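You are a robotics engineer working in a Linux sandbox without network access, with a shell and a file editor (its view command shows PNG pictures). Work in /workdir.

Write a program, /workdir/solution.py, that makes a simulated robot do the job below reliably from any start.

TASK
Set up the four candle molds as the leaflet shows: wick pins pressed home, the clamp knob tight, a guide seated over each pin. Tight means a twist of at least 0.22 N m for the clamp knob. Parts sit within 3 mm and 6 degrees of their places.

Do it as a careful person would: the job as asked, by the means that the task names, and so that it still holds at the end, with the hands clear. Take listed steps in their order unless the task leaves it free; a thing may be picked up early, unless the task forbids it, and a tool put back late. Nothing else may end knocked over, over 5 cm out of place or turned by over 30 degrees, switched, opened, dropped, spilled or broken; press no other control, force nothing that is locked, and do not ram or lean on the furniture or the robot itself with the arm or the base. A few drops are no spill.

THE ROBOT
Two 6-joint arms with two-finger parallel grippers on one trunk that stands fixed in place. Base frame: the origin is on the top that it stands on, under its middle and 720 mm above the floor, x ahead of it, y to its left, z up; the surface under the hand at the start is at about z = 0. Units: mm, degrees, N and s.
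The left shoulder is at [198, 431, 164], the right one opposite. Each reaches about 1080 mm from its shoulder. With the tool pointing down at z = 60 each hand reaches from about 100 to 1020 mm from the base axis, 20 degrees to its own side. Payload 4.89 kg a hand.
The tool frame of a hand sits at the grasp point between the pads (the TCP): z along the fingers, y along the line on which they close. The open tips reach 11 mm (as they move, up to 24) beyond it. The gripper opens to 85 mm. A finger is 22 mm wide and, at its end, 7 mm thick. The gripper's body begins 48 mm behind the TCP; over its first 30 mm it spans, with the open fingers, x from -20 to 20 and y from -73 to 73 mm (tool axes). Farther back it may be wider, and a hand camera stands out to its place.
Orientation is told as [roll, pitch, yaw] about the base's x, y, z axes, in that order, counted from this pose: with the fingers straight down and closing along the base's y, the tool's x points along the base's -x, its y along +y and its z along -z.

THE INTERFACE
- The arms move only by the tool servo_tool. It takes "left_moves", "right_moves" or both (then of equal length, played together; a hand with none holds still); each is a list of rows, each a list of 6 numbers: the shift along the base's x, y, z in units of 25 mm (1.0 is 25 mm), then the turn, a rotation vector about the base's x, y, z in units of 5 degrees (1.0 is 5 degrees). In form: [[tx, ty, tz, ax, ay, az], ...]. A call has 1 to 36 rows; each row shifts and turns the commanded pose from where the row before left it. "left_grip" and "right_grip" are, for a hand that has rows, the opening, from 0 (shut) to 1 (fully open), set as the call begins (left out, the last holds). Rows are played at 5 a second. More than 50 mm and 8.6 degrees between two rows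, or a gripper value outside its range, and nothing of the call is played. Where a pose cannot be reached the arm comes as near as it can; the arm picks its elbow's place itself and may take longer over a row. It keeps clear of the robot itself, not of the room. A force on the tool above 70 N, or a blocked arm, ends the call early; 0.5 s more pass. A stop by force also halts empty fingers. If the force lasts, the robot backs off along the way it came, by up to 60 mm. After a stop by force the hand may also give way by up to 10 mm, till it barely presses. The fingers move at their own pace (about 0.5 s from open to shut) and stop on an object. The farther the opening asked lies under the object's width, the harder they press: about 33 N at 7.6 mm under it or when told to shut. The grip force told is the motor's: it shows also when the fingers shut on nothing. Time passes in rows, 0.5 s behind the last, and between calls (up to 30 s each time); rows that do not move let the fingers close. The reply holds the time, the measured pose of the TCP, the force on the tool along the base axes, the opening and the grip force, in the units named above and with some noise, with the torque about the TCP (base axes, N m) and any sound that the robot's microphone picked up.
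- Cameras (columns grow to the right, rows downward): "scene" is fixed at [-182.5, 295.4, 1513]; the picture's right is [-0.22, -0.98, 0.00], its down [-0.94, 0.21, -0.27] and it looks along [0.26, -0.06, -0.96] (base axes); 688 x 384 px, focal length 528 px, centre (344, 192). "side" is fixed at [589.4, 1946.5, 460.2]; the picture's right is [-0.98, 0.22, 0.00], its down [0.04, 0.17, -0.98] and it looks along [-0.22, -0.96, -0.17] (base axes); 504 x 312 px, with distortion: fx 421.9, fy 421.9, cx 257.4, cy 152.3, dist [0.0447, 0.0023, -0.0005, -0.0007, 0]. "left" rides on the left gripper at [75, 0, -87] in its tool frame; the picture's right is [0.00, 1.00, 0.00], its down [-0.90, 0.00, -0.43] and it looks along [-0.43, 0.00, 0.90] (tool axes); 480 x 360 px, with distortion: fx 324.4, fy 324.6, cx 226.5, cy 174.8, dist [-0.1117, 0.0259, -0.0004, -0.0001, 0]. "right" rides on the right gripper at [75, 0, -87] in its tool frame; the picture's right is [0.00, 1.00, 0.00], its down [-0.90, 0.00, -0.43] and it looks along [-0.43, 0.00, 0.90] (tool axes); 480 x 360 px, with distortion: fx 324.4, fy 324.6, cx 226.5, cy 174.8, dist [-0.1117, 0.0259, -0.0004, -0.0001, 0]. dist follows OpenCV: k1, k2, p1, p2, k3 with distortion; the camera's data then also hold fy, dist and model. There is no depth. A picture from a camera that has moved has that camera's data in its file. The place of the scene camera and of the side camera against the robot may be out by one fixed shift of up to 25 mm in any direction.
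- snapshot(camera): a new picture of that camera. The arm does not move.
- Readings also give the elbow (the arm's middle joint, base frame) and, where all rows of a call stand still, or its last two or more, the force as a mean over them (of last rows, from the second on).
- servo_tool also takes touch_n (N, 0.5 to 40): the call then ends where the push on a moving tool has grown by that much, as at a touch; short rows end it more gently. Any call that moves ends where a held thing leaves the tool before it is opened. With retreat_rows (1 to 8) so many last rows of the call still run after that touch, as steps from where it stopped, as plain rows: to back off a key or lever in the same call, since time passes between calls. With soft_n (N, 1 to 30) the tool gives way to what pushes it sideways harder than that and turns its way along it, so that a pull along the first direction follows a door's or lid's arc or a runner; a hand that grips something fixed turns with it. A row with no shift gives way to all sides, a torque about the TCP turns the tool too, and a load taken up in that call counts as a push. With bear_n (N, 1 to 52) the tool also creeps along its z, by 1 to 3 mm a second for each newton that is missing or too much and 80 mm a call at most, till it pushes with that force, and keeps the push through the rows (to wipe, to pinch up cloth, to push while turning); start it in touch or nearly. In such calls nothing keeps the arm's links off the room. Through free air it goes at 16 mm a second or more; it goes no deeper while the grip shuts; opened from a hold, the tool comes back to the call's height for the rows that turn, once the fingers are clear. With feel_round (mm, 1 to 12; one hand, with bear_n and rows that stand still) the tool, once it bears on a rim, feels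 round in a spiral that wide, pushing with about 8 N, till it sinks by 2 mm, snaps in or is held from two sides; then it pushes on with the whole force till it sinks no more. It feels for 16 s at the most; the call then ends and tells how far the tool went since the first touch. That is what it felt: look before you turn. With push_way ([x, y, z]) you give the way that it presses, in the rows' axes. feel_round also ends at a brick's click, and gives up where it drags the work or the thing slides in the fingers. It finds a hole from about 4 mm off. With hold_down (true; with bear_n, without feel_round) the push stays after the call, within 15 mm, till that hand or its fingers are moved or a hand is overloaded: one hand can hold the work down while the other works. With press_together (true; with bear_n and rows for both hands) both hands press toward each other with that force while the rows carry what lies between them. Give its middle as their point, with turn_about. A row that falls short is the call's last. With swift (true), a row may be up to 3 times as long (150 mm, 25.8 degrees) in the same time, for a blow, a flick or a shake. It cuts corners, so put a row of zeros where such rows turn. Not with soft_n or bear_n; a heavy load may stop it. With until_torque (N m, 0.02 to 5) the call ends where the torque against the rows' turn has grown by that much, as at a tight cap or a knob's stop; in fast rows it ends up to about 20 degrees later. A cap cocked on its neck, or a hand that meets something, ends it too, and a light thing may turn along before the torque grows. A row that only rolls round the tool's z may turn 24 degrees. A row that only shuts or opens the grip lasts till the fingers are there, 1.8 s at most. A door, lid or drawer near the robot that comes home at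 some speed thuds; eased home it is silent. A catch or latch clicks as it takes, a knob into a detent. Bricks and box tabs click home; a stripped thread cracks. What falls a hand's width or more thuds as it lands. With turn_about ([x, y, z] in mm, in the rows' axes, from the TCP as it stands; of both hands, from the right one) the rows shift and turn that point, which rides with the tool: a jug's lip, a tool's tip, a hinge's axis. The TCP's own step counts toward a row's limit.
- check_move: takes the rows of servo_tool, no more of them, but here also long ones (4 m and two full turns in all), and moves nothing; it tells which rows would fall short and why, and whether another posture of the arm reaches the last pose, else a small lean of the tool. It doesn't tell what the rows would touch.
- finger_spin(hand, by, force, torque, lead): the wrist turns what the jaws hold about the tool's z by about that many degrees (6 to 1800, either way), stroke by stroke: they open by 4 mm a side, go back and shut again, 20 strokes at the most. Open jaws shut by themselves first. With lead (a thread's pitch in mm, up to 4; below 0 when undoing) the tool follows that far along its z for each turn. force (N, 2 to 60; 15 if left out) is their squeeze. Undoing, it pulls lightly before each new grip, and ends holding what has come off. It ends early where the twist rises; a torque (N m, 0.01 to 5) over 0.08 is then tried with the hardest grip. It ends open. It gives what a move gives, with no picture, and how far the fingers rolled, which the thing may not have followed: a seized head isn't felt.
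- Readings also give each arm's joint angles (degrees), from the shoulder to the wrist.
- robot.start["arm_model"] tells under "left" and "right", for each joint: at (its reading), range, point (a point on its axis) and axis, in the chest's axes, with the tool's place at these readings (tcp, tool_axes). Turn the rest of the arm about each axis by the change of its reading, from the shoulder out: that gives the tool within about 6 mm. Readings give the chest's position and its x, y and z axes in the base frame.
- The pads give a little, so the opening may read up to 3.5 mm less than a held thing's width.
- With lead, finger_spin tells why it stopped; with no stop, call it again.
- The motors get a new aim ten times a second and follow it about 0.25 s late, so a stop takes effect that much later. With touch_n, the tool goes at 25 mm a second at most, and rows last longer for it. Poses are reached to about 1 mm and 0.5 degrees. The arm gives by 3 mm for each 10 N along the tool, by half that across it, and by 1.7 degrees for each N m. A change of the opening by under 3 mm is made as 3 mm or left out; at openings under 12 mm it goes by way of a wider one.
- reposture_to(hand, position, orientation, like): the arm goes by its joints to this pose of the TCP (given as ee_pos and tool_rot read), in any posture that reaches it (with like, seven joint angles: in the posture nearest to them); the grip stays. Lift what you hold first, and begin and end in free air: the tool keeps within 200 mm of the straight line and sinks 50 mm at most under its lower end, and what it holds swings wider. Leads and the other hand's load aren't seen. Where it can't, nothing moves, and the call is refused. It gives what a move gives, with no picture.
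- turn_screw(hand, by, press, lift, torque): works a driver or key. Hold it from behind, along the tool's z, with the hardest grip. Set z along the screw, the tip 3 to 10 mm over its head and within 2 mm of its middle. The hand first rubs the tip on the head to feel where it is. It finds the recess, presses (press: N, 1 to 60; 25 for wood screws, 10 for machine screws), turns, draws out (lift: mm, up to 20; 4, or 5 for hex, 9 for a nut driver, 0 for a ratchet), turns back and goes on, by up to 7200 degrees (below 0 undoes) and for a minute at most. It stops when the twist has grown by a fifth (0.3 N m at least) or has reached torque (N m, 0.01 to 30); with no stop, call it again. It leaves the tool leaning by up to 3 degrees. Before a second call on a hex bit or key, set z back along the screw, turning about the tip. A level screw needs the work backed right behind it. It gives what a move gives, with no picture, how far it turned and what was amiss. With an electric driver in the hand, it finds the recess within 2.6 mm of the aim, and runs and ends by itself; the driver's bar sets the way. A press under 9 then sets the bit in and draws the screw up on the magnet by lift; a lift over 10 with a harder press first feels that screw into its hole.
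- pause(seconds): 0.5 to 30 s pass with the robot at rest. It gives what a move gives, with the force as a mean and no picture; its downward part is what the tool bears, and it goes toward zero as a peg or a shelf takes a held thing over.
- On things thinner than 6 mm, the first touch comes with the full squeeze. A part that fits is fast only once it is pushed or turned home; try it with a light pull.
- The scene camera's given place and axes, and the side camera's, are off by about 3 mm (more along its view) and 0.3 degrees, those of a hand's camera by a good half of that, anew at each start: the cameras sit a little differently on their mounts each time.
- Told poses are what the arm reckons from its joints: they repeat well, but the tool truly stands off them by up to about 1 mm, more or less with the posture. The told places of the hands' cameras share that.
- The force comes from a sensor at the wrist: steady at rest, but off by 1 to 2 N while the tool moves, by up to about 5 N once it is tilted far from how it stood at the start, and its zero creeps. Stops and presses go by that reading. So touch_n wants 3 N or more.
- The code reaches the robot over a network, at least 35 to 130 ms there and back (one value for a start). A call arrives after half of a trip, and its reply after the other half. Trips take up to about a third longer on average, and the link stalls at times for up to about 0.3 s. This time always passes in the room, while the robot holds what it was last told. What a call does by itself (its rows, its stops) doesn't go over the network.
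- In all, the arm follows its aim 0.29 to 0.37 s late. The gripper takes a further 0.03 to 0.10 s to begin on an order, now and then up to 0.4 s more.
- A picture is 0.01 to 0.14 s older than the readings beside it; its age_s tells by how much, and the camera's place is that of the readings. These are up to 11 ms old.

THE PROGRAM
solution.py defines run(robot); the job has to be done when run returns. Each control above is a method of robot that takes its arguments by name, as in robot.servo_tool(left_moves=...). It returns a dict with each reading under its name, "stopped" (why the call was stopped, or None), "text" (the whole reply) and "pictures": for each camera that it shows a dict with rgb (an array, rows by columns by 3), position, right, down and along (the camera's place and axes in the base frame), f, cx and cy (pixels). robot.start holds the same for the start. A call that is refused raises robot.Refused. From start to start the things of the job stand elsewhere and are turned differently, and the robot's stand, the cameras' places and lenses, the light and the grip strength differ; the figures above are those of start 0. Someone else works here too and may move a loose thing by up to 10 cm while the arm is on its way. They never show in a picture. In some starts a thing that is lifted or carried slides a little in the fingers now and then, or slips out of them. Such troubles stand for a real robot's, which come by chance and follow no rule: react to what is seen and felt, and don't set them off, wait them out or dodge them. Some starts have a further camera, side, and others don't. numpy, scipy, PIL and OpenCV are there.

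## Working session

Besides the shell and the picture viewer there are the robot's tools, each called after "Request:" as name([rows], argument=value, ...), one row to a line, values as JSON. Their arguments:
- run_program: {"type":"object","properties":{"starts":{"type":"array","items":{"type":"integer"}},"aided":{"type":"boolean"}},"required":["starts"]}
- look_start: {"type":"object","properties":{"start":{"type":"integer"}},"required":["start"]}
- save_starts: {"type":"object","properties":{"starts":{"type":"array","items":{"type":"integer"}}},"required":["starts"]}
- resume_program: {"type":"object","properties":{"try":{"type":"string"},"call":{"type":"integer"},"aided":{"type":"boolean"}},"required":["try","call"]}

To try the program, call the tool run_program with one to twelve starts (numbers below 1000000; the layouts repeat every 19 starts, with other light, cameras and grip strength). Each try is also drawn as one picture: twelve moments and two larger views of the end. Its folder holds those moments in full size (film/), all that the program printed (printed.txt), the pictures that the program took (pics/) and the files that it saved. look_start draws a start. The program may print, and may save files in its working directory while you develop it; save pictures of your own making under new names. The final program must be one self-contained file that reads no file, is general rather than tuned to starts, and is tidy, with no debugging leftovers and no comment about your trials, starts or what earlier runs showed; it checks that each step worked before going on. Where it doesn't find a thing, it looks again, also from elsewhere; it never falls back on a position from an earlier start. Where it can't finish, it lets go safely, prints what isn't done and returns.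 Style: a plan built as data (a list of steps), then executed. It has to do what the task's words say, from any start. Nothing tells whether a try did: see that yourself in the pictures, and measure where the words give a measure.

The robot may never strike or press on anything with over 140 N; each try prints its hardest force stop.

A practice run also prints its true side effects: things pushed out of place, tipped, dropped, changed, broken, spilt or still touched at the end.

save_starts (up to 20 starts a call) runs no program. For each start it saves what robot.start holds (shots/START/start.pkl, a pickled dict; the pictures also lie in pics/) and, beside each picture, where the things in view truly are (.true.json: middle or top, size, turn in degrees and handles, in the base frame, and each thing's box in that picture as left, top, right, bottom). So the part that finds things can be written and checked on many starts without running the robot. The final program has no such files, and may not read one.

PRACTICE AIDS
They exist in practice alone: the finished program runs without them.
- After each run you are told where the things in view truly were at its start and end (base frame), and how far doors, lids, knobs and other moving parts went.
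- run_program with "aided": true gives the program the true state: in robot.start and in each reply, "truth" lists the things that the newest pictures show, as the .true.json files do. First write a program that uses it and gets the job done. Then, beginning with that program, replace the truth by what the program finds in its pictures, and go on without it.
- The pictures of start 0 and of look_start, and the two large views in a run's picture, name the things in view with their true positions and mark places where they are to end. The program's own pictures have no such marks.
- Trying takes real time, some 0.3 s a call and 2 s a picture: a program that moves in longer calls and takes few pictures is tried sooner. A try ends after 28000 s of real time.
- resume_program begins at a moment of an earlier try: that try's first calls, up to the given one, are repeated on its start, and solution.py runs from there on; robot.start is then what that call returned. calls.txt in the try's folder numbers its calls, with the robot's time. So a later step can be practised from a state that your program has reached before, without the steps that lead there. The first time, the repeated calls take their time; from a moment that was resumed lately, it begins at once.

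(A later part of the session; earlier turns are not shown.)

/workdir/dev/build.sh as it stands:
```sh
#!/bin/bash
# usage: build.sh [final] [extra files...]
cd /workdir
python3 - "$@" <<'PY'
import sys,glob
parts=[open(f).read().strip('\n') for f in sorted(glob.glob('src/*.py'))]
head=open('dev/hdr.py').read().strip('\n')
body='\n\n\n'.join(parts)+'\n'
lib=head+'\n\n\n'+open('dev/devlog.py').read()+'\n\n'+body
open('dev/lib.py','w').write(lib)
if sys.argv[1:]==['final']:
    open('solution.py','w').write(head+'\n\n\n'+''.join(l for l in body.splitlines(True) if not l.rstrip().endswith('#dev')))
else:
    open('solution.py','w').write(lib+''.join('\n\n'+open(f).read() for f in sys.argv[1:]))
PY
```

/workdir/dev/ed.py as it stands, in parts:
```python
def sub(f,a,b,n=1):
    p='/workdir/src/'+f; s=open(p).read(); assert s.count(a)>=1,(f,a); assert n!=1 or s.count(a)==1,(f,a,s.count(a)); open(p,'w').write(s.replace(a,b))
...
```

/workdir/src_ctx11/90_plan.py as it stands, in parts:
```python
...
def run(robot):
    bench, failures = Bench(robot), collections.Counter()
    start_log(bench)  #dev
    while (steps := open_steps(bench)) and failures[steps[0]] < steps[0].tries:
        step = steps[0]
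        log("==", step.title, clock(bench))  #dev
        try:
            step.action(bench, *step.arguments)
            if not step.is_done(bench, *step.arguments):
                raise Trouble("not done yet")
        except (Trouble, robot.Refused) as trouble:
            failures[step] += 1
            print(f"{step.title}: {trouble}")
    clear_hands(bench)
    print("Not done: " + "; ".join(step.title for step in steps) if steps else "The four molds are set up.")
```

```bash
cd /workdir; for d in runs/042_start*; do echo "$d $(grep -c snapped $d/printed.txt) snapTrue=$(grep -c 'snapped True' $d/printed.txt) | $(grep '  knob' $d/printed.txt | tail -1) | $(grep spun $d/printed.txt | tail -2 | cut -c1-110 | tr '\n' ' ')"; done; grep -h SOUND runs/042_start*/printed.txt | sed 's/[0-9.]*$//' | sort | uniq -c; ls runs/042_start57
```

```text
runs/042_start57 0 snapTrue=0 |  | 
runs/042_start58 0 snapTrue=0 |  | 
runs/042_start59 0 snapTrue=0 |  | 
runs/042_start60 0 snapTrue=0 |  | 
runs/042_start61 0 snapTrue=0 |  | 
runs/042_start62 0 snapTrue=0 |  | 
runs/042_start63 0 snapTrue=0 |  | 
runs/042_start64 0 snapTrue=0 |  | 
runs/042_start65 0 snapTrue=0 |  | 
runs/042_start67 0 snapTrue=0 |  | 
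runs/042_start69 0 snapTrue=0 |  | 
runs/042_start71 0 snapTrue=0 |  | 
calls.txt
film
film.png
log.txt
pics
printed.txt
solution.py
v001.pkl
v002.pkl
v003.pkl
v004.pkl
v005.pkl
v006.pkl
v007.pkl
v008.pkl
v009.pkl
v010.pkl
v011.pkl
v012.pkl
v013.pkl
v014.pkl
v015.pkl
v016.pkl
v017.pkl
v018.pkl
v019.pkl
v020.pkl
v021.pkl
v022.pkl
v023.pkl
v024.pkl
v025.pkl
v026.pkl
v027.pkl
v028.pkl
v029.pkl
v030.pkl
v031.pkl
v032.pkl
v033.pkl
v034.pkl
v035.pkl
v036.pkl
v037.pkl
v038.pkl
v039.pkl
v040.pkl
v041.pkl
v042.pkl
v043.pkl
v044.pkl
v045.pkl
v046.pkl
v047.pkl
v048.pkl
v049.pkl
v050.pkl
v051.pkl
v052.pkl
v053.pkl
v054.pkl
v055.pkl
v056.pkl
v057.pkl
v058.pkl
v059.pkl
v060.pkl
v061.pkl
v062.pkl
v063.pkl
v064.pkl
v065.pkl
v066.pkl
v067.pkl
v068.pkl
v069.pkl
v070.pkl
v071.pkl
v072.pkl
v073.pkl
v074.pkl
v075.pkl
v076.pkl
v077.pkl
v078.pkl
v079.pkl
v080.pkl
v081.pkl
v082.pkl
v083.pkl
v084.pkl
v085.pkl
v086.pkl
v087.pkl
v088.pkl
v089.pkl
v090.pkl
v091.pkl
v092.pkl
v093.pkl
v094.pkl
v095.pkl
v096.pkl
v097.pkl
v098.pkl
v099.pkl
```

View /workdir/runs/042_start64/film.png

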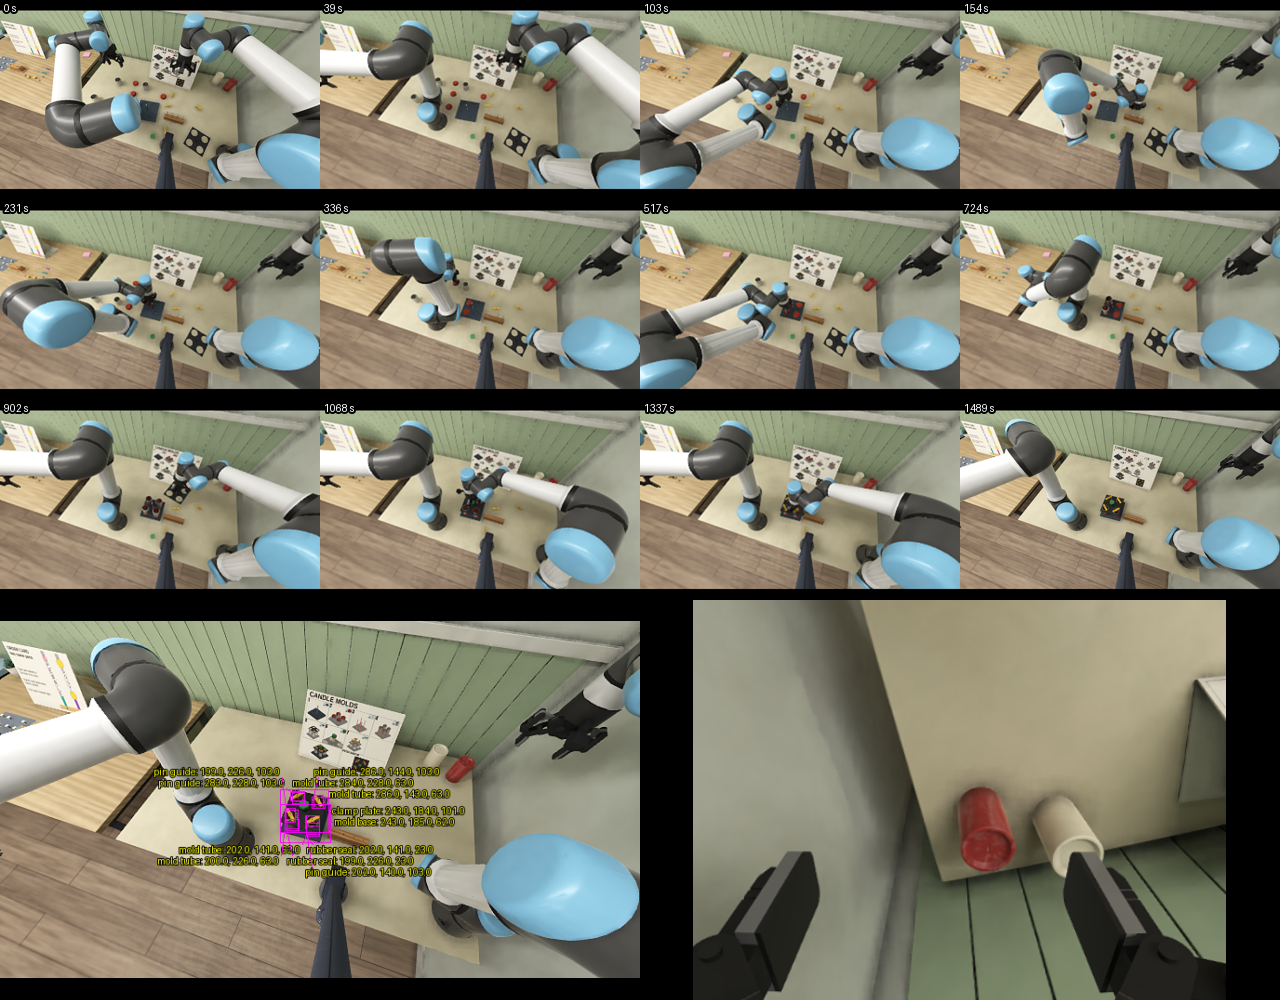

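```bash
cd /workdir; for d in runs/042_start*; do echo "$d snap=$(grep -c 'snapped True' $d/log.txt)/$(grep -c 'snapped' $d/log.txt) | $(grep '  knob' $d/log.txt | tail -1) | $(grep spun $d/log.txt | tail -2 | cut -c1-90 | tr '\n' ' ')"; done; grep -h SOUND runs/042_start*/log.txt | sed 's/[0-9.]*$//' | cut -c1-150 | sort | uniq -c; grep -c "felt" runs/042_start*/log.txt; grep -h "SLID\|SHORT" runs/042_start*/log.txt | cut -c1-200; df -h /workdir | tail -1
```

```text
runs/042_start57 snap=4/4 |   knob (0.1 0.0 113.7 | 0.0 0.0 47.8) 0.855072463768116 |   spun 405.0 5 146.9 the twist at the wrist rose to the torque asked for 1125.1   spun 0.0 2 147.1 the twist at the wrist rose to the torque asked for 1137.2 
runs/042_start58 snap=4/4 |   knob (-0.0 0.0 111.7 | 0.0 0.0 15.3) 0.8484848484848485 |   spun 181.0 4 147.3 the twist at the wrist rose to the torque asked for 1110.1   spun 0.0 2 147.4 the twist at the wrist rose to the torque asked for 1123.0 
runs/042_start59 snap=4/4 |   knob (-0.1 -0.1 112.7 | 0.0 0.0 18.0) 0.8285714285714286 |   spun 380.0 5 149.7 the twist at the wrist rose to the torque asked for 1119.0   spun 0.0 2 149.7 the twist at the wrist rose to the torque asked for 1131.4 
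runs/042_start60 snap=4/4 |   knob (-0.1 0.0 112.3 | 0.0 0.0 5.0) 0.835820895522388 |   spun 228.0 4 146.4 the twist at the wrist rose to the torque asked for 1267.7   spun 0.0 2 146.7 the twist at the wrist rose to the torque asked for 1280.4 
runs/042_start61 snap=4/4 |   knob (-0.1 -0.1 112.5 | 0.0 0.0 17.1) 0.726027397260274 |   spun 280.0 4 146.1 the twist at the wrist rose to the torque asked for 1078.8   spun 0.0 2 146.0 the twist at the wrist rose to the torque asked for 1090.3 
runs/042_start62 snap=4/4 |   knob (-0.0 0.1 113.8 | 0.0 0.0 -1.4) 0.8769230769230769 |   spun 228.0 4 147.1 the twist at the wrist rose to the torque asked for 1214.2   spun 7.0 2 147.3 the twist at the wrist rose to the torque asked for 1226.4 
runs/042_start63 snap=4/4 |   knob (0.0 0.1 111.6 | 0.0 0.0 11.1) 0.8428571428571429 |   spun 257.0 4 144.1 the twist at the wrist rose to the torque asked for 1033.5   spun 0.0 2 144.1 the twist at the wrist rose to the torque asked for 1045.3 
runs/042_start64 snap=4/4 |   knob (-0.0 0.1 113.8 | 0.0 0.0 12.0) 0.7428571428571429 |   spun 303.0 4 150.0 the twist at the wrist rose to the torque asked for 1172.5   spun 0.0 2 150.5 the twist at the wrist rose to the torque asked for 1184.9 
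runs/042_start65 snap=4/4 |   knob (-0.1 -0.1 112.5 | 0.0 0.0 16.8) 0.8405797101449275 |   spun 130.0 3 146.9 the twist at the wrist rose to the torque asked for 975.8   spun 0.0 2 147.1 the twist at the wrist rose to the torque asked for 987.7 
runs/042_start67 snap=4/4 |   knob (-0.1 0.1 112.0 | 0.0 0.0 18.9) 0.7285714285714285 |   spun 200.0 4 146.2 the twist at the wrist rose to the torque asked for 1103.4   spun 0.0 2 146.4 the twist at the wrist rose to the torque asked for 1115.6 
runs/042_start69 snap=4/4 |   knob (-0.1 -0.0 112.6 | 0.0 0.0 23.9) 0.7761194029850746 |   spun 181.0 4 148.9 the twist at the wrist rose to the torque asked for 1189.4   spun 0.0 2 149.2 the twist at the wrist rose to the torque asked for 1201.0 
runs/042_start71 snap=4/4 |   knob (-0.1 0.1 111.5 | 0.0 0.0 31.7) 0.8923076923076924 |   spun 381.0 5 147.3 the twist at the wrist rose to the torque asked for 1085.8   spun 0.0 2 147.5 the twist at the wrist rose to the torque asked for 1098.2 
     48    SOUND ['heard: snap'] 
      3    SOUND ['heard: thud'] 
runs/042_start57/log.txt:0
runs/042_start58/log.txt:0
runs/042_start59/log.txt:0
runs/042_start60/log.txt:0
runs/042_start61/log.txt:1
runs/042_start62/log.txt:1
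runs/042_start63/log.txt:2
runs/042_start64/log.txt:0
runs/042_start65/log.txt:0
runs/042_start67/log.txt:0
runs/042_start69/log.txt:1
runs/042_start71/log.txt:1
  in hand SLID (0.8 -0.4 0.2 | -0.0 0.0 0.0) 0.53 [0.74, 0.74, 0.16, 0.18] 52.6
  in hand SLID (0.5 1.0 6.4 | 0.0 0.0 -0.0) 0.25 [0.93, 0.93, 0.93, 0.24] 52.6
  in hand SLID (0.7 -0.5 0.0 | 0.0 0.0 -0.0) 0.49 [0.71, 0.71, 0.25, 0.26] 53.5
  in hand SLID (0.8 0.9 0.1 | -0.0 0.0 -0.0) 0.53 [0.87, 0.87, 0.13, 0.26] 52.4
  in hand SLID (1.1 -0.4 0.2 | 0.0 0.0 0.0) 0.52 [0.74, 0.74, 0.21, 0.21] 53.7
  in hand SLID (0.5 0.8 -1.4 | -0.0 0.0 0.1) 0.57 [0.85, 0.85, 0.31, 0.29] 24.0
  in hand SLID (0.7 -0.3 4.2 | -0.0 0.0 0.0) 0.3 [0.95, 0.95, 0.95, 0.21] 52.3
/dev/vda        252G  4.1G   78G   5% /
```

```bash
cd /workdir; for s in 57 58 59 60 61 62 63 69; do echo "--- $s"; grep -n -B4 -A12 '^!!' runs/042_start$s/log.txt | grep -v "sight\|backed\|  fit " | cut -c1-170 | head -16; done
```

```text
--- 57
221-  closed 52.6 34.7 [0.09 0.26 0.33] (168.2 513.6 67.9 | 0.2 45.2 45.1)
222-set aside (345.0 480.0 -0.1 | -0.0 0.0 -45.0) (350.9 479.8 67.8 | 0.2 45.2 0.1)
223-   stop left stopped in row 17 (left hand): the held thing left the tool; the commanded pose is now the 42.1 (351.2 479.8 108.3 | 0.4 45.3 0.2) [-1.1  -0.03  0.35] 74
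224:!! stand mold tube 4: the mold tube has left the left hand
225-== find what is lost 745 real 1473 cpu 46
226-  examine [345. 480.  78.]
227-  [v063 left]
228-  [v064 left]
229-  [v065 left]
--
361:!! The four molds are set up.
--- 58
89-== seat rubber seal 4 274 real 452 cpu 21
90-take rubber seal left (95.0 276.7 24.1 | 0.0 45.0 -75.0) 1 77.0 [0. 0. 1.] 213.0
91-  [v029 left]
93:!! seat rubber seal 4: the rubber seal is not where it should be
94-== find what is lost 295 real 483 cpu 23
95-  examine [ 92. 286.  12.]
96-  [v030 left]
97-  [v031 left]
98-  [v032 right]
105-  found rubber seal (32.8 271.6 0.0 | 0.0 0.0 -128.7) 0 
--
337:!! The four molds are set up.
--- 59
95-  closed 47.9 22.6 [ 0.26 -0.75  3.5 ] (200.6 543.7 26.4 | 0.2 -15.4 -149.9)
96-set aside (360.0 435.0 0.0 | 0.0 0.0 -60.0) (363.8 432.9 26.4 | 0.2 -15.4 150.1)
97-   stop left stopped in row 15 (left hand): the held thing left the tool; the commanded pose is now the 42.0 (363.8 433.8 119.5 | 0.5 -15.5 150.2) [0.3 0.  1.3] 314.4
98-   SOUND ['heard: thud'] 314.4
99:!! seat rubber seal 4: the rubber seal has left the left hand
100-== find what is lost 314 real 542 cpu 24
101-  examine [360. 436. 105.]
102-  [v031 left]
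103-  [v032 left]
104-  [v033 left]
--
344:!! The four molds are set up.
--- 60
213-  closed 54.0 31.9 [0.51 0.01 0.46] (314.0 486.1 70.3 | -0.3 0.0 135.0)
214-   stop left stopped in row 19 (left hand): the held thing left the tool; the commanded pose is now the 41.8 (369.2 402.5 230.3 | -0.2 -0.2 123.2) [ 0.1  0.2 -0.6] 79
215-   SOUND ['heard: thud'] 792.2
216:!! stand mold tube 4: the mold tube has left the left hand
217-== find what is lost 792 real 1595 cpu 98
218-  examine [370. 403. 197.]
219-  [v061 left]
220-  [v062 left]
221-  [v063 left]
224-  [v064 left]
225-  [v065 left]
226-  examine [182. 373.   0.]
227-  [v066 left]
228-  [v067 left]
--
376:!! The four molds are set up.
--- 61
71-  [v022 left]
73-  closed 47.2 14.3 [-0.08 -0.54  1.63] (307.1 520.4 28.5 | -0.1 0.3 -0.2)
74-   stop left stopped in row 25 (left hand): the held thing left the tool; the commanded pose is now the 43.3 (232.2 241.8 63.6 | -0.3 0.4 -45.1) [-0.6 -0.3  1. ] 219.4
75:!! seat rubber seal 2: the rubber seal has left the left hand
76-== find what is lost 219 real 347 cpu 20
77-  examine [232. 241.  47.]
78-  [v023 left]
79-  [v024 left]
80-  [v025 left]
--
346:!! The four molds are set up.
--- 62
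224-  [v062 left]
226-  [v063 left]
228:!! stand mold tube 3: the mold tube is not where it should be
229-== find what is lost 737 real 1460 cpu 70
230-  examine [409. 639.  38.]
231-  [v064 left]
232-  [v065 left]
233-  [v066 left]
234-  [v067 left]
--
410:!! The four molds are set up.
--- 63
296-== seat pin guide 3 1144 real 2636 cpu 55
297-take pin guide right (436.3 -11.2 25.7 | 0.0 0.0 -37.3) 0 80.0 [0. 0. 1.] 830.7
298-  [v081 right]
300:!! seat pin guide 3: the pin guide is not where it should be
301-== find what is lost 1157 real 2659 cpu 55
302-  examine [436. -11.  10.]
303-  [v082 right]
304-  [v083 right]
305-  [v084 right]
306-  [v085 right]
312-  found pin guide (467.9 81.0 0.0 | 0.0 0.0 57.8) 0 
--
362:!! The four molds are set up.
--- 69
86-  closed 48.7 23.8 [-0.33  0.13  2.51] (325.6 711.8 29.0 | -0.0 -0.2 30.2)
87-   stop left stopped in row 8 (left hand): the held thing left the tool; the commanded pose is now the  42.7 (325.6 712.1 184.1 | -0.1 -0.1 30.2) [-0.2  0.2  0.1] 296.
88-   SOUND ['heard: thud'] 296.9
89:!! seat rubber seal 3: the rubber seal has left the left hand
90-== find what is lost 297 real 479 cpu 23
91-  examine [326. 712. 167.]
92-  [v028 left]
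93-  [v029 left]
94-  [v030 left]
95-  [v031 left]
--
378:!! The four molds are set up.
```

```bash
cd /workdir/dev; ./r <<'E'
from ed import *
sub('90_plan.py','''        except (Trouble, robot.Refused) as trouble:
            failures[step] += 1
''','''        except Exception as trouble:    # whatever went wrong, the hands have to be cleared in the end
            if not isinstance(trouble, (Trouble, robot.Refused)): print("UNEXPECTED", __import__("traceback").format_exc())  #dev
            failures[step] += 1
''')
E
cd /workdir; dev/build.sh; python3 -m py_compile solution.py && echo ok
```

```text
ok
```

Request:
run_program(starts=[68,70,72,73,74,75,76,77,78,79,80,85])

```text
start 68: the program ran to its end; ended at 1589 s after 772 calls; force stops 0; side effects: none; picture: runs/043_start68/film.png
truly, at the start (base frame, mm): mold base middle [289.0, -183.0, 62.0], turned -95.0 degrees; rubber seal middle [200.0, -18.0, 12.0], turned -114.0 degrees; mold tube middle [166.0, 87.0, 38.0], turned -67.0 degrees; pin guide middle [426.0, -319.0, 10.0], turned 137.0 degrees; rubber seal middle [311.0, 121.0, 12.0], turned -33.0 degrees; mold tube middle [98.0, -124.0, 38.0], turned 73.0 degrees; pin guide middle [518.0, -542.0, 10.0], turned -20.0 degrees; rubber seal middle [228.0, 301.0, 12.0], turned 152.0 degrees; mold tube middle [22.0, 124.0, 38.0], turned 178.0 degrees; pin guide middle [369.0, -424.0, 10.0], turned -155.0 degrees; rubber seal middle [439.0, 221.0, 12.0], turned 65.0 degrees; mold tube middle [317.0, 305.0, 38.0], turned -177.0 degrees; pin guide middle [466.0, -447.0, 10.0], turned 137.0 degrees; clamp plate middle [191.0, -681.0, 12.0], turned -96.0 degrees; wick pin middle [288.0, -437.0, 63.0], turned -95.0 degrees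; wick pin middle [284.0, -477.0, 63.0], turned -95.0 degrees
truly, at the end (base frame, mm): mold base middle [289.0, -183.0, 62.0], turned -95.0 degrees; rubber seal middle [251.0, -138.0, 23.0], turned 107.0 degrees; mold tube middle [243.0, -222.0, 63.0], turned 78.0 degrees; pin guide middle [251.0, -139.0, 103.0], turned -140.0 degrees; rubber seal middle [243.0, -222.0, 23.0], turned 64.0 degrees; mold tube middle [251.0, -138.0, 63.0], turned -142.0 degrees; pin guide middle [334.0, -146.0, 103.0], turned -50.0 degrees; rubber seal middle [334.0, -145.0, 23.0], turned 179.0 degrees; mold tube middle [326.0, -229.0, 63.0], turned -129.0 degrees; pin guide middle [243.0, -222.0, 103.0], turned -50.0 degrees; rubber seal middle [327.0, -229.0, 23.0], turned -34.0 degrees; mold tube middle [334.0, -146.0, 63.0], turned -95.0 degrees; pin guide middle [327.0, -230.0, 103.0], turned -140.0 degrees; clamp plate middle [289.0, -183.0, 101.0], turned -5.0 degrees; wick pin middle [334.0, -145.0, 75.0], turned 0.0 degrees; wick pin middle [243.0, -222.0, 74.0], turned 63.0 degrees
seat rubber seal 3: the rubber seal is not where it should be
seat rubber seal 3: the rubber seal has left the left hand
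seat pin guide 4: the pin guide has left the right hand
seat pin guide 4: the pin guide has left the right hand
The four molds are set up.

start 70: the program ran to its end; ended at 1323 s after 624 calls; force stops 0; side effects: none; picture: runs/043_start70/film.png
truly, at the start (base frame, mm): mold base middle [196.0, 124.0, 62.0], turned 178.0 degrees; rubber seal middle [199.0, 411.0, 12.0], turned 10.0 degrees; mold tube middle [459.0, 336.0, 38.0], turned -76.0 degrees; pin guide middle [415.0, -298.0, 10.0], turned 93.0 degrees; rubber seal middle [92.0, 271.0, 12.0], turned -93.0 degrees; mold tube middle [357.0, 7.0, 38.0], turned -89.0 degrees; pin guide middle [330.0, 180.0, 10.0], turned 51.0 degrees; rubber seal middle [205.0, 319.0, 12.0], turned -124.0 degrees; mold tube middle [359.0, 345.0, 38.0], turned -88.0 degrees; pin guide middle [332.0, 250.0, 10.0], turned 45.0 degrees; rubber seal middle [274.0, 614.0, 12.0], turned 13.0 degrees; mold tube middle [295.0, 430.0, 38.0], turned -87.0 degrees; pin guide middle [470.0, 180.0, 10.0], turned -39.0 degrees; clamp plate middle [204.0, -287.0, 12.0], turned 160.0 degrees; clamp knob middle [404.0, -147.0, 13.0], turned -167.0 degrees; pin rack middle [233.0, -66.0, 18.0], turned -74.0 degrees
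truly, at the end (base frame, mm): mold base middle [196.0, 123.0, 62.0], turned 178.0 degrees; rubber seal middle [237.0, 80.0, 23.0], turned 155.0 degrees; mold tube middle [236.0, 80.0, 63.0], turned -93.0 degrees; pin guide middle [237.0, 80.0, 103.0], turned -137.0 degrees; rubber seal middle [155.0, 167.0, 23.0], turned 101.0 degrees; mold tube middle [240.0, 165.0, 63.0], turned -151.0 degrees; pin guide middle [239.0, 164.0, 103.0], turned -46.0 degrees; rubber seal middle [239.0, 165.0, 23.0], turned -36.0 degrees; mold tube middle [155.0, 167.0, 63.0], turned -44.0 degrees; pin guide middle [154.0, 167.0, 103.0], turned 43.0 degrees; rubber seal middle [152.0, 82.0, 23.0], turned 42.0 degrees; mold tube middle [152.0, 83.0, 63.0], turned -29.0 degrees; pin guide middle [152.0, 83.0, 103.0], turned -46.0 degrees; clamp plate middle [196.0, 123.0, 101.0], turned 178.0 degrees; wick pin middle [239.0, 165.0, 74.0], turned 35.0 degrees; wick pin middle [155.0, 167.0, 74.0], turned 111.0 degrees
The four molds are set up.

start 72: the program ran to its end; ended at 1738 s after 829 calls; force stops 0; side effects: none; picture: runs/043_start72/film.png
truly, at the start (base frame, mm): mold base middle [271.0, -11.0, 62.0], turned -87.0 degrees; rubber seal middle [254.0, 149.0, 12.0], turned -21.0 degrees; mold tube middle [362.0, 318.0, 38.0], turned -103.0 degrees; pin guide middle [372.0, 145.0, 10.0], turned -13.0 degrees; rubber seal middle [93.0, 221.0, 12.0], turned -166.0 degrees; mold tube middle [363.0, 228.0, 38.0], turned -116.0 degrees; pin guide middle [404.0, -159.0, 10.0], turned -30.0 degrees; rubber seal middle [188.0, 310.0, 12.0], turned 16.0 degrees; mold tube middle [450.0, 103.0, 38.0], turned -175.0 degrees; pin guide middle [210.0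, -147.0, 10.0], turned 27.0 degrees; rubber seal middle [279.0, 458.0, 12.0], turned 157.0 degrees; mold tube middle [449.0, 348.0, 38.0], turned 47.0 degrees; pin guide middle [451.0, -63.0, 10.0], turned 159.0 degrees; clamp plate middle [289.0, -372.0, 12.0], turned 31.0 degrees; wick pin middle [131.0, -82.0, 63.0], turned -88.0 degrees; wick pin middle [132.0, -122.0, 63.0], turned -88.0 degrees
truly, at the end (base frame, mm): mold base middle [270.0, -11.0, 62.0], turned -87.0 degrees; rubber seal middle [311.0, 34.0, 23.0], turned 13.0 degrees; mold tube middle [226.0, 29.0, 63.0], turned -56.0 degrees; pin guide middle [310.0, 33.0, 103.0], turned -41.0 degrees; rubber seal middle [226.0, 29.0, 23.0], turned -71.0 degrees; mold tube middle [311.0, 34.0, 63.0], turned -7.0 degrees; pin guide middle [231.0, -56.0, 103.0], turned 139.0 degrees; rubber seal middle [231.0, -56.0, 23.0], turned -41.0 degrees; mold tube middle [316.0, -50.0, 63.0], turned 126.0 degrees; pin guide middle [227.0, 28.0, 103.0], turned -131.0 degrees; rubber seal middle [316.0, -51.0, 23.0], turned -6.0 degrees; mold tube middle [231.0, -56.0, 63.0], turned 79.0 degrees; pin guide middle [316.0, -50.0, 103.0], turned -131.0 degrees; clamp plate middle [270.0, -11.0, 101.0], turned 94.0 degrees; wick pin middle [311.0, 33.0, 74.0], turned 29.0 degrees; wick pin middle [226.0, 29.0, 74.0], turned 113.0 degrees
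seat rubber seal 1: the rubber seal has left the left hand
seat rubber seal 2: the rubber seal is not where it should be
stand mold tube 1: the mold tube has left the left hand
seat pin guide 1: the pin guide does not go home
The four molds are set up.

start 73: the program ran to its end; ended at 1612 s after 829 calls; force stops 0; side effects: none; picture: runs/043_start73/film.png
truly, at the start (base frame, mm): mold base middle [218.0, -88.0, 62.0], turned -91.0 degrees; rubber seal middle [360.0, -44.0, 12.0], turned -166.0 degrees; mold tube middle [220.0, 65.0, 38.0], turned -48.0 degrees; pin guide middle [173.0, -287.0, 10.0], turned -26.0 degrees; rubber seal middle [188.0, 198.0, 12.0], turned 44.0 degrees; mold tube middle [66.0, 118.0, 38.0], turned 150.0 degrees; pin guide middle [303.0, -480.0, 10.0], turned -158.0 degrees; rubber seal middle [281.0, 300.0, 12.0], turned -72.0 degrees; mold tube middle [324.0, 67.0, 38.0], turned -121.0 degrees; pin guide middle [405.0, -164.0, 10.0], turned -173.0 degrees; rubber seal middle [412.0, 106.0, 12.0], turned 156.0 degrees; mold tube middle [192.0, 323.0, 38.0], turned -146.0 degrees; pin guide middle [443.0, -43.0, 10.0], turned 166.0 degrees; clamp plate middle [480.0, -469.0, 12.0], turned -126.0 degrees; wick pin middle [283.0, -238.0, 63.0], turned -90.0 degrees; clamp knob middle [454.0, -303.0, 13.0], turned -44.0 degrees
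truly, at the end (base frame, mm): mold base middle [217.0, -88.0, 62.0], turned -91.0 degrees; rubber seal middle [261.0, -47.0, 23.0], turned -32.0 degrees; mold tube middle [261.0, -47.0, 63.0], turned -113.0 degrees; pin guide middle [178.0, -45.0, 103.0], turned 44.0 degrees; rubber seal middle [177.0, -45.0, 23.0], turned 59.0 degrees; mold tube middle [175.0, -130.0, 63.0], turned -122.0 degrees; pin guide middle [259.0, -131.0, 103.0], turned 44.0 degrees; rubber seal middle [259.0, -131.0, 23.0], turned -60.0 degrees; mold tube middle [177.0, -44.0, 63.0], turned -47.0 degrees; pin guide middle [175.0, -129.0, 103.0], turned 133.0 degrees; rubber seal middle [175.0, -129.0, 23.0], turned -146.0 degrees; mold tube middle [259.0, -132.0, 63.0], turned -110.0 degrees; pin guide middle [261.0, -47.0, 103.0], turned 134.0 degrees; clamp plate middle [218.0, -88.0, 101.0], turned -1.0 degrees; wick pin middle [261.0, -47.0, 74.0], turned 22.0 degrees; wick pin middle [177.0, -45.0, 74.0], turned 110.0 degrees
seat rubber seal 4: the rubber seal has left the right hand
stand mold tube 4: the mold tube has left the right hand
stand mold tube 4: the mold tube is not where it should be
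lay on the clamp plate: the clamp plate has left the right hand
The four molds are set up.

start 74: the program ran to its end; ended at 1342 s after 692 calls; force stops 0; side effects: none; picture: runs/043_start74/film.png
truly, at the start (base frame, mm): mold base middle [395.0, 135.0, 62.0], turned -89.0 degrees; rubber seal middle [296.0, 427.0, 12.0], turned 155.0 degrees; mold tube middle [249.0, 116.0, 38.0], turned 79.0 degrees; pin guide middle [306.0, -196.0, 10.0], turned -173.0 degrees; rubber seal middle [122.0, 158.0, 12.0], turned -23.0 degrees; mold tube middle [233.0, 279.0, 38.0], turned 132.0 degrees; pin guide middle [459.0, -251.0, 10.0], turned 114.0 degrees; rubber seal middle [135.0, 255.0, 12.0], turned 143.0 degrees; mold tube middle [183.0, 388.0, 38.0], turned 152.0 degrees; pin guide middle [110.0, 42.0, 10.0], turned -58.0 degrees; rubber seal middle [375.0, 280.0, 12.0], turned -54.0 degrees; mold tube middle [223.0, 592.0, 38.0], turned -106.0 degrees; pin guide middle [375.0, -111.0, 10.0], turned 116.0 degrees; clamp plate middle [126.0, -229.0, 12.0], turned -108.0 degrees; wick pin middle [230.0, 27.0, 63.0], turned -87.0 degrees; wick pin middle [232.0, -13.0, 63.0], turned -87.0 degrees
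truly, at the end (base frame, mm): mold base middle [395.0, 134.0, 62.0], turned -89.0 degrees; rubber seal middle [438.0, 93.0, 23.0], turned -128.0 degrees; mold tube middle [437.0, 178.0, 63.0], turned 21.0 degrees; pin guide middle [354.0, 92.0, 103.0], turned 136.0 degrees; rubber seal middle [352.0, 176.0, 23.0], turned 100.0 degrees; mold tube middle [352.0, 176.0, 63.0], turned -137.0 degrees; pin guide middle [438.0, 93.0, 103.0], turned -134.0 degrees; rubber seal middle [354.0, 92.0, 23.0], turned 129.0 degrees; mold tube middle [438.0, 93.0, 63.0], turned -101.0 degrees; pin guide middle [352.0, 176.0, 103.0], turned 46.0 degrees; rubber seal middle [437.0, 178.0, 23.0], turned -46.0 degrees; mold tube middle [354.0, 92.0, 63.0], turned -89.0 degrees; pin guide middle [436.0, 177.0, 103.0], turned 136.0 degrees; clamp plate middle [395.0, 135.0, 101.0], turned -89.0 degrees; wick pin middle [436.0, 178.0, 74.0], turned -113.0 degrees; wick pin middle [352.0, 176.0, 74.0], turned 159.0 degrees
seat rubber seal 1: the rubber seal is not where it should be
The four molds are set up.

start 75: the program ran to its end; ended at 1460 s after 713 calls; force stops 0; side effects: none; picture: runs/043_start75/film.png
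truly, at the start (base frame, mm): mold base middle [299.0, 201.0, 62.0], turned 7.0 degrees; rubber seal middle [435.0, 348.0, 12.0], turned -116.0 degrees; mold tube middle [62.0, 228.0, 38.0], turned -124.0 degrees; pin guide middle [97.0, 113.0, 10.0], turned 154.0 degrees; rubber seal middle [255.0, 350.0, 12.0], turned 116.0 degrees; mold tube middle [452.0, 130.0, 38.0], turned -68.0 degrees; pin guide middle [407.0, -77.0, 10.0], turned 163.0 degrees; rubber seal middle [413.0, 633.0, 12.0], turned 15.0 degrees; mold tube middle [319.0, 503.0, 38.0], turned -110.0 degrees; pin guide middle [61.0, -85.0, 10.0], turned -104.0 degrees; rubber seal middle [436.0, 451.0, 12.0], turned 72.0 degrees; mold tube middle [116.0, 538.0, 38.0], turned -28.0 degrees; pin guide middle [359.0, 48.0, 10.0], turned 28.0 degrees; clamp plate middle [386.0, -208.0, 12.0], turned 104.0 degrees; wick pin middle [265.0, 13.0, 63.0], turned -114.0 degrees; wick pin middle [249.0, -23.0, 63.0], turned -114.0 degrees
truly, at the end (base frame, mm): mold base middle [299.0, 201.0, 62.0], turned 7.0 degrees; rubber seal middle [253.0, 238.0, 23.0], turned -107.0 degrees; mold tube middle [261.0, 155.0, 63.0], turned 138.0 degrees; pin guide middle [253.0, 238.0, 103.0], turned -128.0 degrees; rubber seal middle [336.0, 249.0, 23.0], turned -132.0 degrees; mold tube middle [336.0, 249.0, 63.0], turned -142.0 degrees; pin guide middle [262.0, 154.0, 103.0], turned 142.0 degrees; rubber seal middle [346.0, 165.0, 23.0], turned -8.0 degrees; mold tube middle [253.0, 238.0, 63.0], turned -117.0 degrees; pin guide middle [346.0, 164.0, 103.0], turned -128.0 degrees; rubber seal middle [262.0, 155.0, 23.0], turned 123.0 degrees; mold tube middle [346.0, 164.0, 63.0], turned -6.0 degrees; pin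 guide middle [336.0, 248.0, 103.0], turned -38.0 degrees; clamp plate middle [299.0, 201.0, 101.0], turned -173.0 degrees; wick pin middle [336.0, 249.0, 74.0], turned 30.0 degrees; wick pin middle [253.0, 238.0, 74.0], turned -13.0 degrees
stand mold tube 2: the mold tube has left the right hand
The four molds are set up.

start 76: the program ran to its end; ended at 1830 s after 913 calls; force stops 0; side effects: none; picture: runs/043_start76/film.png
truly, at the start (base frame, mm): mold base middle [285.0, 202.0, 62.0], turned -94.0 degrees; rubber seal middle [171.0, 609.0, 12.0], turned 1.0 degrees; mold tube middle [414.0, 521.0, 38.0], turned -76.0 degrees; pin guide middle [131.0, -51.0, 10.0], turned -67.0 degrees; rubber seal middle [89.0, 270.0, 12.0], turned -82.0 degrees; mold tube middle [445.0, 294.0, 38.0], turned 20.0 degrees; pin guide middle [121.0, 187.0, 10.0], turned 112.0 degrees; rubber seal middle [198.0, 406.0, 12.0], turned -24.0 degrees; mold tube middle [319.0, 424.0, 38.0], turned 88.0 degrees; pin guide middle [477.0, -160.0, 10.0], turned 85.0 degrees; rubber seal middle [306.0, 672.0, 12.0], turned -4.0 degrees; mold tube middle [164.0, 510.0, 38.0], turned 118.0 degrees; pin guide middle [455.0, 146.0, 10.0], turned 56.0 degrees; clamp plate middle [101.0, -197.0, 12.0], turned 9.0 degrees; clamp knob middle [473.0, 48.0, 13.0], turned -121.0 degrees; leaflet middle [626.0, 259.0, 133.0], turned -86.0 degrees
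truly, at the end (base frame, mm): mold base middle [285.0, 202.0, 62.0], turned -94.0 degrees; rubber seal middle [325.0, 157.0, 23.0], turned 77.0 degrees; mold tube middle [324.0, 157.0, 63.0], turned -65.0 degrees; pin guide middle [325.0, 157.0, 103.0], turned 41.0 degrees; rubber seal middle [247.0, 247.0, 23.0], turned 140.0 degrees; mold tube middle [241.0, 162.0, 63.0], turned 87.0 degrees; pin guide middle [246.0, 247.0, 103.0], turned 41.0 degrees; rubber seal middle [331.0, 241.0, 23.0], turned -34.0 degrees; mold tube middle [247.0, 246.0, 63.0], turned 40.0 degrees; pin guide middle [331.0, 241.0, 103.0], turned -49.0 degrees; rubber seal middle [241.0, 162.0, 23.0], turned 9.0 degrees; mold tube middle [331.0, 240.0, 63.0], turned -94.0 degrees; pin guide middle [241.0, 162.0, 103.0], turned 131.0 degrees; clamp plate middle [286.0, 201.0, 101.0], turned -4.0 degrees; wick pin middle [247.0, 247.0, 74.0], turned -71.0 degrees; wick pin middle [241.0, 162.0, 75.0], turned -116.0 degrees
seat rubber seal 3: the rubber seal has left the left hand
seat rubber seal 4: the fingers met something beside the rubber seal
The four molds are set up.

start 77: the program ran to its end; ended at 1624 s after 781 calls; force stops 0; side effects: none; picture: runs/043_start77/film.png
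truly, at the start (base frame, mm): mold base middle [393.0, -41.0, 62.0], turned -71.0 degrees; rubber seal middle [497.0, 318.0, 12.0], turned -162.0 degrees; mold tube middle [178.0, 41.0, 38.0], turned 72.0 degrees; pin guide middle [474.0, -252.0, 10.0], turned 150.0 degrees; rubber seal middle [316.0, 163.0, 12.0], turned -102.0 degrees; mold tube middle [72.0, 133.0, 38.0], turned -57.0 degrees; pin guide middle [495.0, -320.0, 10.0], turned 84.0 degrees; rubber seal middle [92.0, 286.0, 12.0], turned 107.0 degrees; mold tube middle [296.0, 251.0, 38.0], turned 123.0 degrees; pin guide middle [350.0, -225.0, 10.0], turned 28.0 degrees; rubber seal middle [217.0, 348.0, 12.0], turned 15.0 degrees; mold tube middle [273.0, 505.0, 38.0], turned -100.0 degrees; pin guide middle [90.0, -100.0, 10.0], turned 38.0 degrees; clamp plate middle [263.0, -395.0, 12.0], turned -65.0 degrees; wick pin middle [213.0, -128.0, 63.0], turned -85.0 degrees; wick pin middle [217.0, -168.0, 63.0], turned -85.0 degrees
truly, at the end (base frame, mm): mold base middle [392.0, -41.0, 62.0], turned -71.0 degrees; rubber seal middle [339.0, -15.0, 23.0], turned -111.0 degrees; mold tube middle [419.0, 13.0, 63.0], turned 48.0 degrees; pin guide middle [366.0, -94.0, 103.0], turned -27.0 degrees; rubber seal middle [418.0, 13.0, 23.0], turned 39.0 degrees; mold tube middle [365.0, -95.0, 63.0], turned 52.0 degrees; pin guide middle [444.0, -66.0, 103.0], turned 63.0 degrees; rubber seal middle [446.0, -67.0, 23.0], turned 20.0 degrees; mold tube middle [339.0, -15.0, 63.0], turned 158.0 degrees; pin guide middle [419.0, 13.0, 103.0], turned -27.0 degrees; rubber seal middle [366.0, -95.0, 23.0], turned -37.0 degrees; mold tube middle [445.0, -67.0, 63.0], turned 171.0 degrees; pin guide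 middle [340.0, -15.0, 103.0], turned -113.0 degrees; clamp plate middle [392.0, -41.0, 101.0], turned 18.0 degrees; wick pin middle [418.0, 13.0, 74.0], turned 104.0 degrees; wick pin middle [339.0, -15.0, 74.0], turned -2.0 degrees
stand mold tube 2: the mold tube is not where it should be
seat pin guide 4: the pin guide has left the right hand
The four molds are set up.

start 78: the program ran to its end; ended at 2205 s after 1065 calls; force stops 0; side effects: none; picture: runs/043_start78/film.png
truly, at the start (base frame, mm): mold base middle [309.0, 125.0, 62.0], turned 90.0 degrees; rubber seal middle [435.0, 478.0, 12.0], turned 169.0 degrees; mold tube middle [196.0, 316.0, 38.0], turned -34.0 degrees; pin guide middle [143.0, -32.0, 10.0], turned 156.0 degrees; rubber seal middle [391.0, 294.0, 12.0], turned -28.0 degrees; mold tube middle [231.0, 451.0, 38.0], turned 82.0 degrees; pin guide middle [427.0, -178.0, 10.0], turned 10.0 degrees; rubber seal middle [80.0, 184.0, 12.0], turned -12.0 degrees; mold tube middle [326.0, 526.0, 38.0], turned 175.0 degrees; pin guide middle [179.0, 135.0, 10.0], turned -65.0 degrees; rubber seal middle [198.0, 542.0, 12.0], turned 149.0 degrees; mold tube middle [291.0, 258.0, 38.0], turned -87.0 degrees; pin guide middle [182.0, -193.0, 10.0], turned -143.0 degrees; clamp plate middle [417.0, -336.0, 12.0], turned -174.0 degrees; wick pin middle [261.0, -63.0, 63.0], turned -69.0 degrees; wick pin middle [275.0, -100.0, 63.0], turned -69.0 degrees
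truly, at the end (base frame, mm): mold base middle [309.0, 125.0, 62.0], turned 90.0 degrees; rubber seal middle [267.0, 83.0, 24.0], turned -146.0 degrees; mold tube middle [196.0, 316.0, 38.0], turned -34.0 degrees; pin guide middle [137.0, -34.0, 10.0], turned 147.0 degrees; rubber seal middle [243.0, -28.0, 12.0], turned -178.0 degrees; mold tube middle [231.0, 451.0, 38.0], turned 82.0 degrees; pin guide middle [367.0, -169.0, 10.0], turned -89.0 degrees; rubber seal middle [266.0, 167.0, 24.0], turned -147.0 degrees; mold tube middle [326.0, 526.0, 38.0], turned 175.0 degrees; pin guide middle [179.0, 135.0, 10.0], turned -65.0 degrees; rubber seal middle [352.0, 84.0, 24.0], turned 17.0 degrees; mold tube middle [291.0, 258.0, 38.0], turned -87.0 degrees; pin guide middle [182.0, -193.0, 10.0], turned -143.0 degrees; clamp plate middle [417.0, -336.0, 12.0], turned -174.0 degrees; wick pin middle [243.0, -27.0, 63.0], turned -130.0 degrees; wick pin middle [193.0, -55.0, 63.0], turned -64.0 degrees
seat rubber seal 4: the rubber seal has left the left hand
insert wick pin 1: the right hand met something on its way down
the rubber seal is not where it should be
The rubber seal is missing.
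seat rubber seal 1: the right hand met something on its way down
the pin guide is not where it should be
seat rubber seal 1: the right hand met something on its way down
the pin rack is not where it should be
The wick pin is missing.
seat rubber seal 1: the fingers met something beside the rubber seal
seat rubber seal 1: the fingers met something beside the rubber seal
seat rubber seal 1: the fingers met something beside the rubber seal
seat rubber seal 1: the rubber seal has left the right hand
Not done: seat rubber seal 1; insert wick pin 1; press home wick pin 1; insert wick pin 2; press home wick pin 2; insert wick pin 3; press home wick pin 3; insert wick pin 4; press home wick pin 4; stand mold tube 1; stand mold tube 2; stand mold tube 3; stand mold tube 4; lay on the clamp plate; put on the clamp knob; tighten the clamp knob; seat pin guide 1; seat pin guide 2; seat pin guide 3; seat pin guide 4; look the molds over

start 79: the program ran to its end; ended at 1976 s after 979 calls; force stops 0; side effects: none; picture: runs/043_start79/film.png
truly, at the start (base frame, mm): mold base middle [275.0, 107.0, 62.0], turned -87.0 degrees; rubber seal middle [451.0, 367.0, 12.0], turned 92.0 degrees; mold tube middle [416.0, 261.0, 38.0], turned -87.0 degrees; pin guide middle [147.0, -36.0, 10.0], turned -120.0 degrees; rubber seal middle [62.0, 192.0, 12.0], turned 93.0 degrees; mold tube middle [316.0, 485.0, 38.0], turned -101.0 degrees; pin guide middle [526.0, -287.0, 10.0], turned 5.0 degrees; rubber seal middle [5.0, 290.0, 12.0], turned 124.0 degrees; mold tube middle [262.0, 377.0, 38.0], turned 17.0 degrees; pin guide middle [405.0, -41.0, 10.0], turned -157.0 degrees; rubber seal middle [530.0, 429.0, 12.0], turned -67.0 degrees; mold tube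 middle [256.0, 260.0, 38.0], turned 2.0 degrees; pin guide middle [426.0, 153.0, 10.0], turned -142.0 degrees; clamp plate middle [254.0, -344.0, 12.0], turned 1.0 degrees; wick pin middle [308.0, -72.0, 63.0], turned -99.0 degrees; wick pin middle [301.0, -111.0, 63.0], turned -99.0 degrees
truly, at the end (base frame, mm): mold base middle [275.0, 107.0, 62.0], turned -87.0 degrees; rubber seal middle [314.0, 151.0, 24.0], turned 170.0 degrees; mold tube middle [416.0, 261.0, 38.0], turned -87.0 degrees; pin guide middle [147.0, -36.0, 10.0], turned -120.0 degrees; rubber seal middle [230.0, 147.0, 24.0], turned -38.0 degrees; mold tube middle [316.0, 485.0, 38.0], turned -101.0 degrees; pin guide middle [526.0, -287.0, 10.0], turned 5.0 degrees; rubber seal middle [420.0, -195.0, 12.0], turned -82.0 degrees; mold tube middle [262.0, 377.0, 38.0], turned 17.0 degrees; pin guide middle [405.0, -41.0, 10.0], turned -157.0 degrees; rubber seal middle [235.0, 63.0, 24.0], turned -4.0 degrees; mold tube middle [256.0, 260.0, 38.0], turned 2.0 degrees; pin guide middle [426.0, 153.0, 10.0], turned -142.0 degrees; clamp plate middle [254.0, -344.0, 12.0], turned 1.0 degrees; wick pin middle [314.0, 151.0, 75.0], turned 26.0 degrees; wick pin middle [230.0, 147.0, 75.0], turned 114.0 degrees
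insert wick pin 4: the right hand met something on its way down
the rubber seal is not where it should be
The rubber seal is missing.
seat rubber seal 4: the right hand met something on its way down
the pin rack is not where it should be
seat rubber seal 4: the fingers met something beside the rubber seal
the wick pin is not where it should be
seat rubber seal 4: the fingers met something beside the rubber seal
the wick pin is not where it should be
seat rubber seal 4: the fingers met something beside the rubber seal
the wick pin is not where it should be
seat rubber seal 4: the fingers met something beside the rubber seal
the wick pin is not where it should be
seat rubber seal 4: the fingers met something beside the rubber seal
the wick pin is not where it should be
Not done: seat rubber seal 4; insert wick pin 4; press home wick pin 4; stand mold tube 1; stand mold tube 2; stand mold tube 3; stand mold tube 4; lay on the clamp plate; put on the clamp knob; tighten the clamp knob; seat pin guide 1; seat pin guide 2; seat pin guide 3; seat pin guide 4; look the molds over

start 80: the program ran to its end; ended at 1281 s after 670 calls; force stops 0; side effects: none; picture: runs/043_start80/film.png
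truly, at the start (base frame, mm): mold base middle [275.0, 200.0, 62.0], turned -90.0 degrees; rubber seal middle [180.0, 477.0, 12.0], turned 155.0 degrees; mold tube middle [132.0, 228.0, 38.0], turned -64.0 degrees; pin guide middle [328.0, 3.0, 10.0], turned -164.0 degrees; rubber seal middle [207.0, 370.0, 12.0], turned 58.0 degrees; mold tube middle [314.0, 371.0, 38.0], turned 85.0 degrees; pin guide middle [80.0, 135.0, 10.0], turned 79.0 degrees; rubber seal middle [387.0, 650.0, 12.0], turned -150.0 degrees; mold tube middle [412.0, 279.0, 38.0], turned -68.0 degrees; pin guide middle [328.0, -98.0, 10.0], turned -27.0 degrees; rubber seal middle [307.0, 520.0, 12.0], turned -159.0 degrees; mold tube middle [411.0, 384.0, 38.0], turned -153.0 degrees; pin guide middle [536.0, -25.0, 10.0], turned 127.0 degrees; clamp plate middle [216.0, -254.0, 12.0], turned -85.0 degrees; wick pin middle [228.0, 64.0, 63.0], turned -100.0 degrees; wick pin middle [222.0, 25.0, 63.0], turned -100.0 degrees
truly, at the end (base frame, mm): 
seat rubber seal 2: the rubber seal has left the left hand
seat rubber seal 2: the rubber seal is not where it should be
seat rubber seal 3: the fingers met something beside the rubber seal
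seat rubber seal 3: the fingers met something beside the rubber seal
seat rubber seal 3: the fingers met something beside the rubber seal
seat rubber seal 4: the fingers met something beside the rubber seal
seat rubber seal 4: the fingers met something beside the rubber seal
seat rubber seal 4: the fingers met something beside the rubber seal
seat rubber seal 4: the fingers met something beside the rubber seal
seat rubber seal 4: the fingers met something beside the rubber seal
seat rubber seal 4: the fingers met something beside the rubber seal
Not done: seat rubber seal 4; insert wick pin 1; press home wick pin 1; insert wick pin 2; press home wick pin 2; insert wick pin 3; press home wick pin 3; insert wick pin 4; press home wick pin 4; stand mold tube 1; stand mold tube 2; stand mold tube 3; stand mold tube 4; lay on the clamp plate; put on the clamp knob; tighten the clamp knob; seat pin guide 1; seat pin guide 2; seat pin guide 3; seat pin guide 4; look the molds over

start 85: the program ran to its end; ended at 1327 s after 673 calls; force stops 0; side effects: none; picture: runs/043_start85/film.png
truly, at the start (base frame, mm): mold base middle [275.0, 200.0, 62.0], turned -90.0 degrees; rubber seal middle [464.0, 94.0, 12.0], turned 83.0 degrees; mold tube middle [116.0, 600.0, 38.0], turned -79.0 degrees; pin guide middle [141.0, -115.0, 10.0], turned -62.0 degrees; rubber seal middle [214.0, 443.0, 12.0], turned -8.0 degrees; mold tube middle [134.0, 255.0, 38.0], turned -95.0 degrees; pin guide middle [72.0, 155.0, 10.0], turned -165.0 degrees; rubber seal middle [342.0, 533.0, 12.0], turned 97.0 degrees; mold tube middle [301.0, 447.0, 38.0], turned -152.0 degrees; pin guide middle [439.0, 285.0, 10.0], turned 174.0 degrees; rubber seal middle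 [317.0, 684.0, 12.0], turned -116.0 degrees; mold tube middle [415.0, 362.0, 38.0], turned 103.0 degrees; pin guide middle [587.0, -41.0, 10.0], turned -75.0 degrees; clamp plate middle [203.0, -273.0, 12.0], turned 167.0 degrees; wick pin middle [256.0, 55.0, 63.0], turned -79.0 degrees; clamp knob middle [479.0, 0.0, 13.0], turned -170.0 degrees
truly, at the end (base frame, mm): mold base middle [275.0, 200.0, 62.0], turned -90.0 degrees; rubber seal middle [316.0, 241.0, 23.0], turned -157.0 degrees; mold tube middle [316.0, 157.0, 63.0], turned 149.0 degrees; pin guide middle [232.0, 157.0, 103.0], turned 135.0 degrees; rubber seal middle [316.0, 157.0, 23.0], turned -128.0 degrees; mold tube middle [232.0, 241.0, 63.0], turned 146.0 degrees; pin guide middle [231.0, 242.0, 103.0], turned -135.0 degrees; rubber seal middle [232.0, 242.0, 23.0], turned 126.0 degrees; mold tube middle [232.0, 157.0, 63.0], turned -91.0 degrees; pin guide middle [316.0, 242.0, 103.0], turned 135.0 degrees; rubber seal middle [232.0, 157.0, 23.0], turned -102.0 degrees; mold tube middle [317.0, 242.0, 63.0], turned -1.0 degrees; pin guide middle [316.0, 157.0, 103.0], turned 45.0 degrees; clamp plate middle [274.0, 199.0, 101.0], turned -179.0 degrees; wick pin middle [316.0, 241.0, 74.0], turned 65.0 degrees; wick pin middle [232.0, 242.0, 74.0], turned -21.0 degrees
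The four molds are set up.
```

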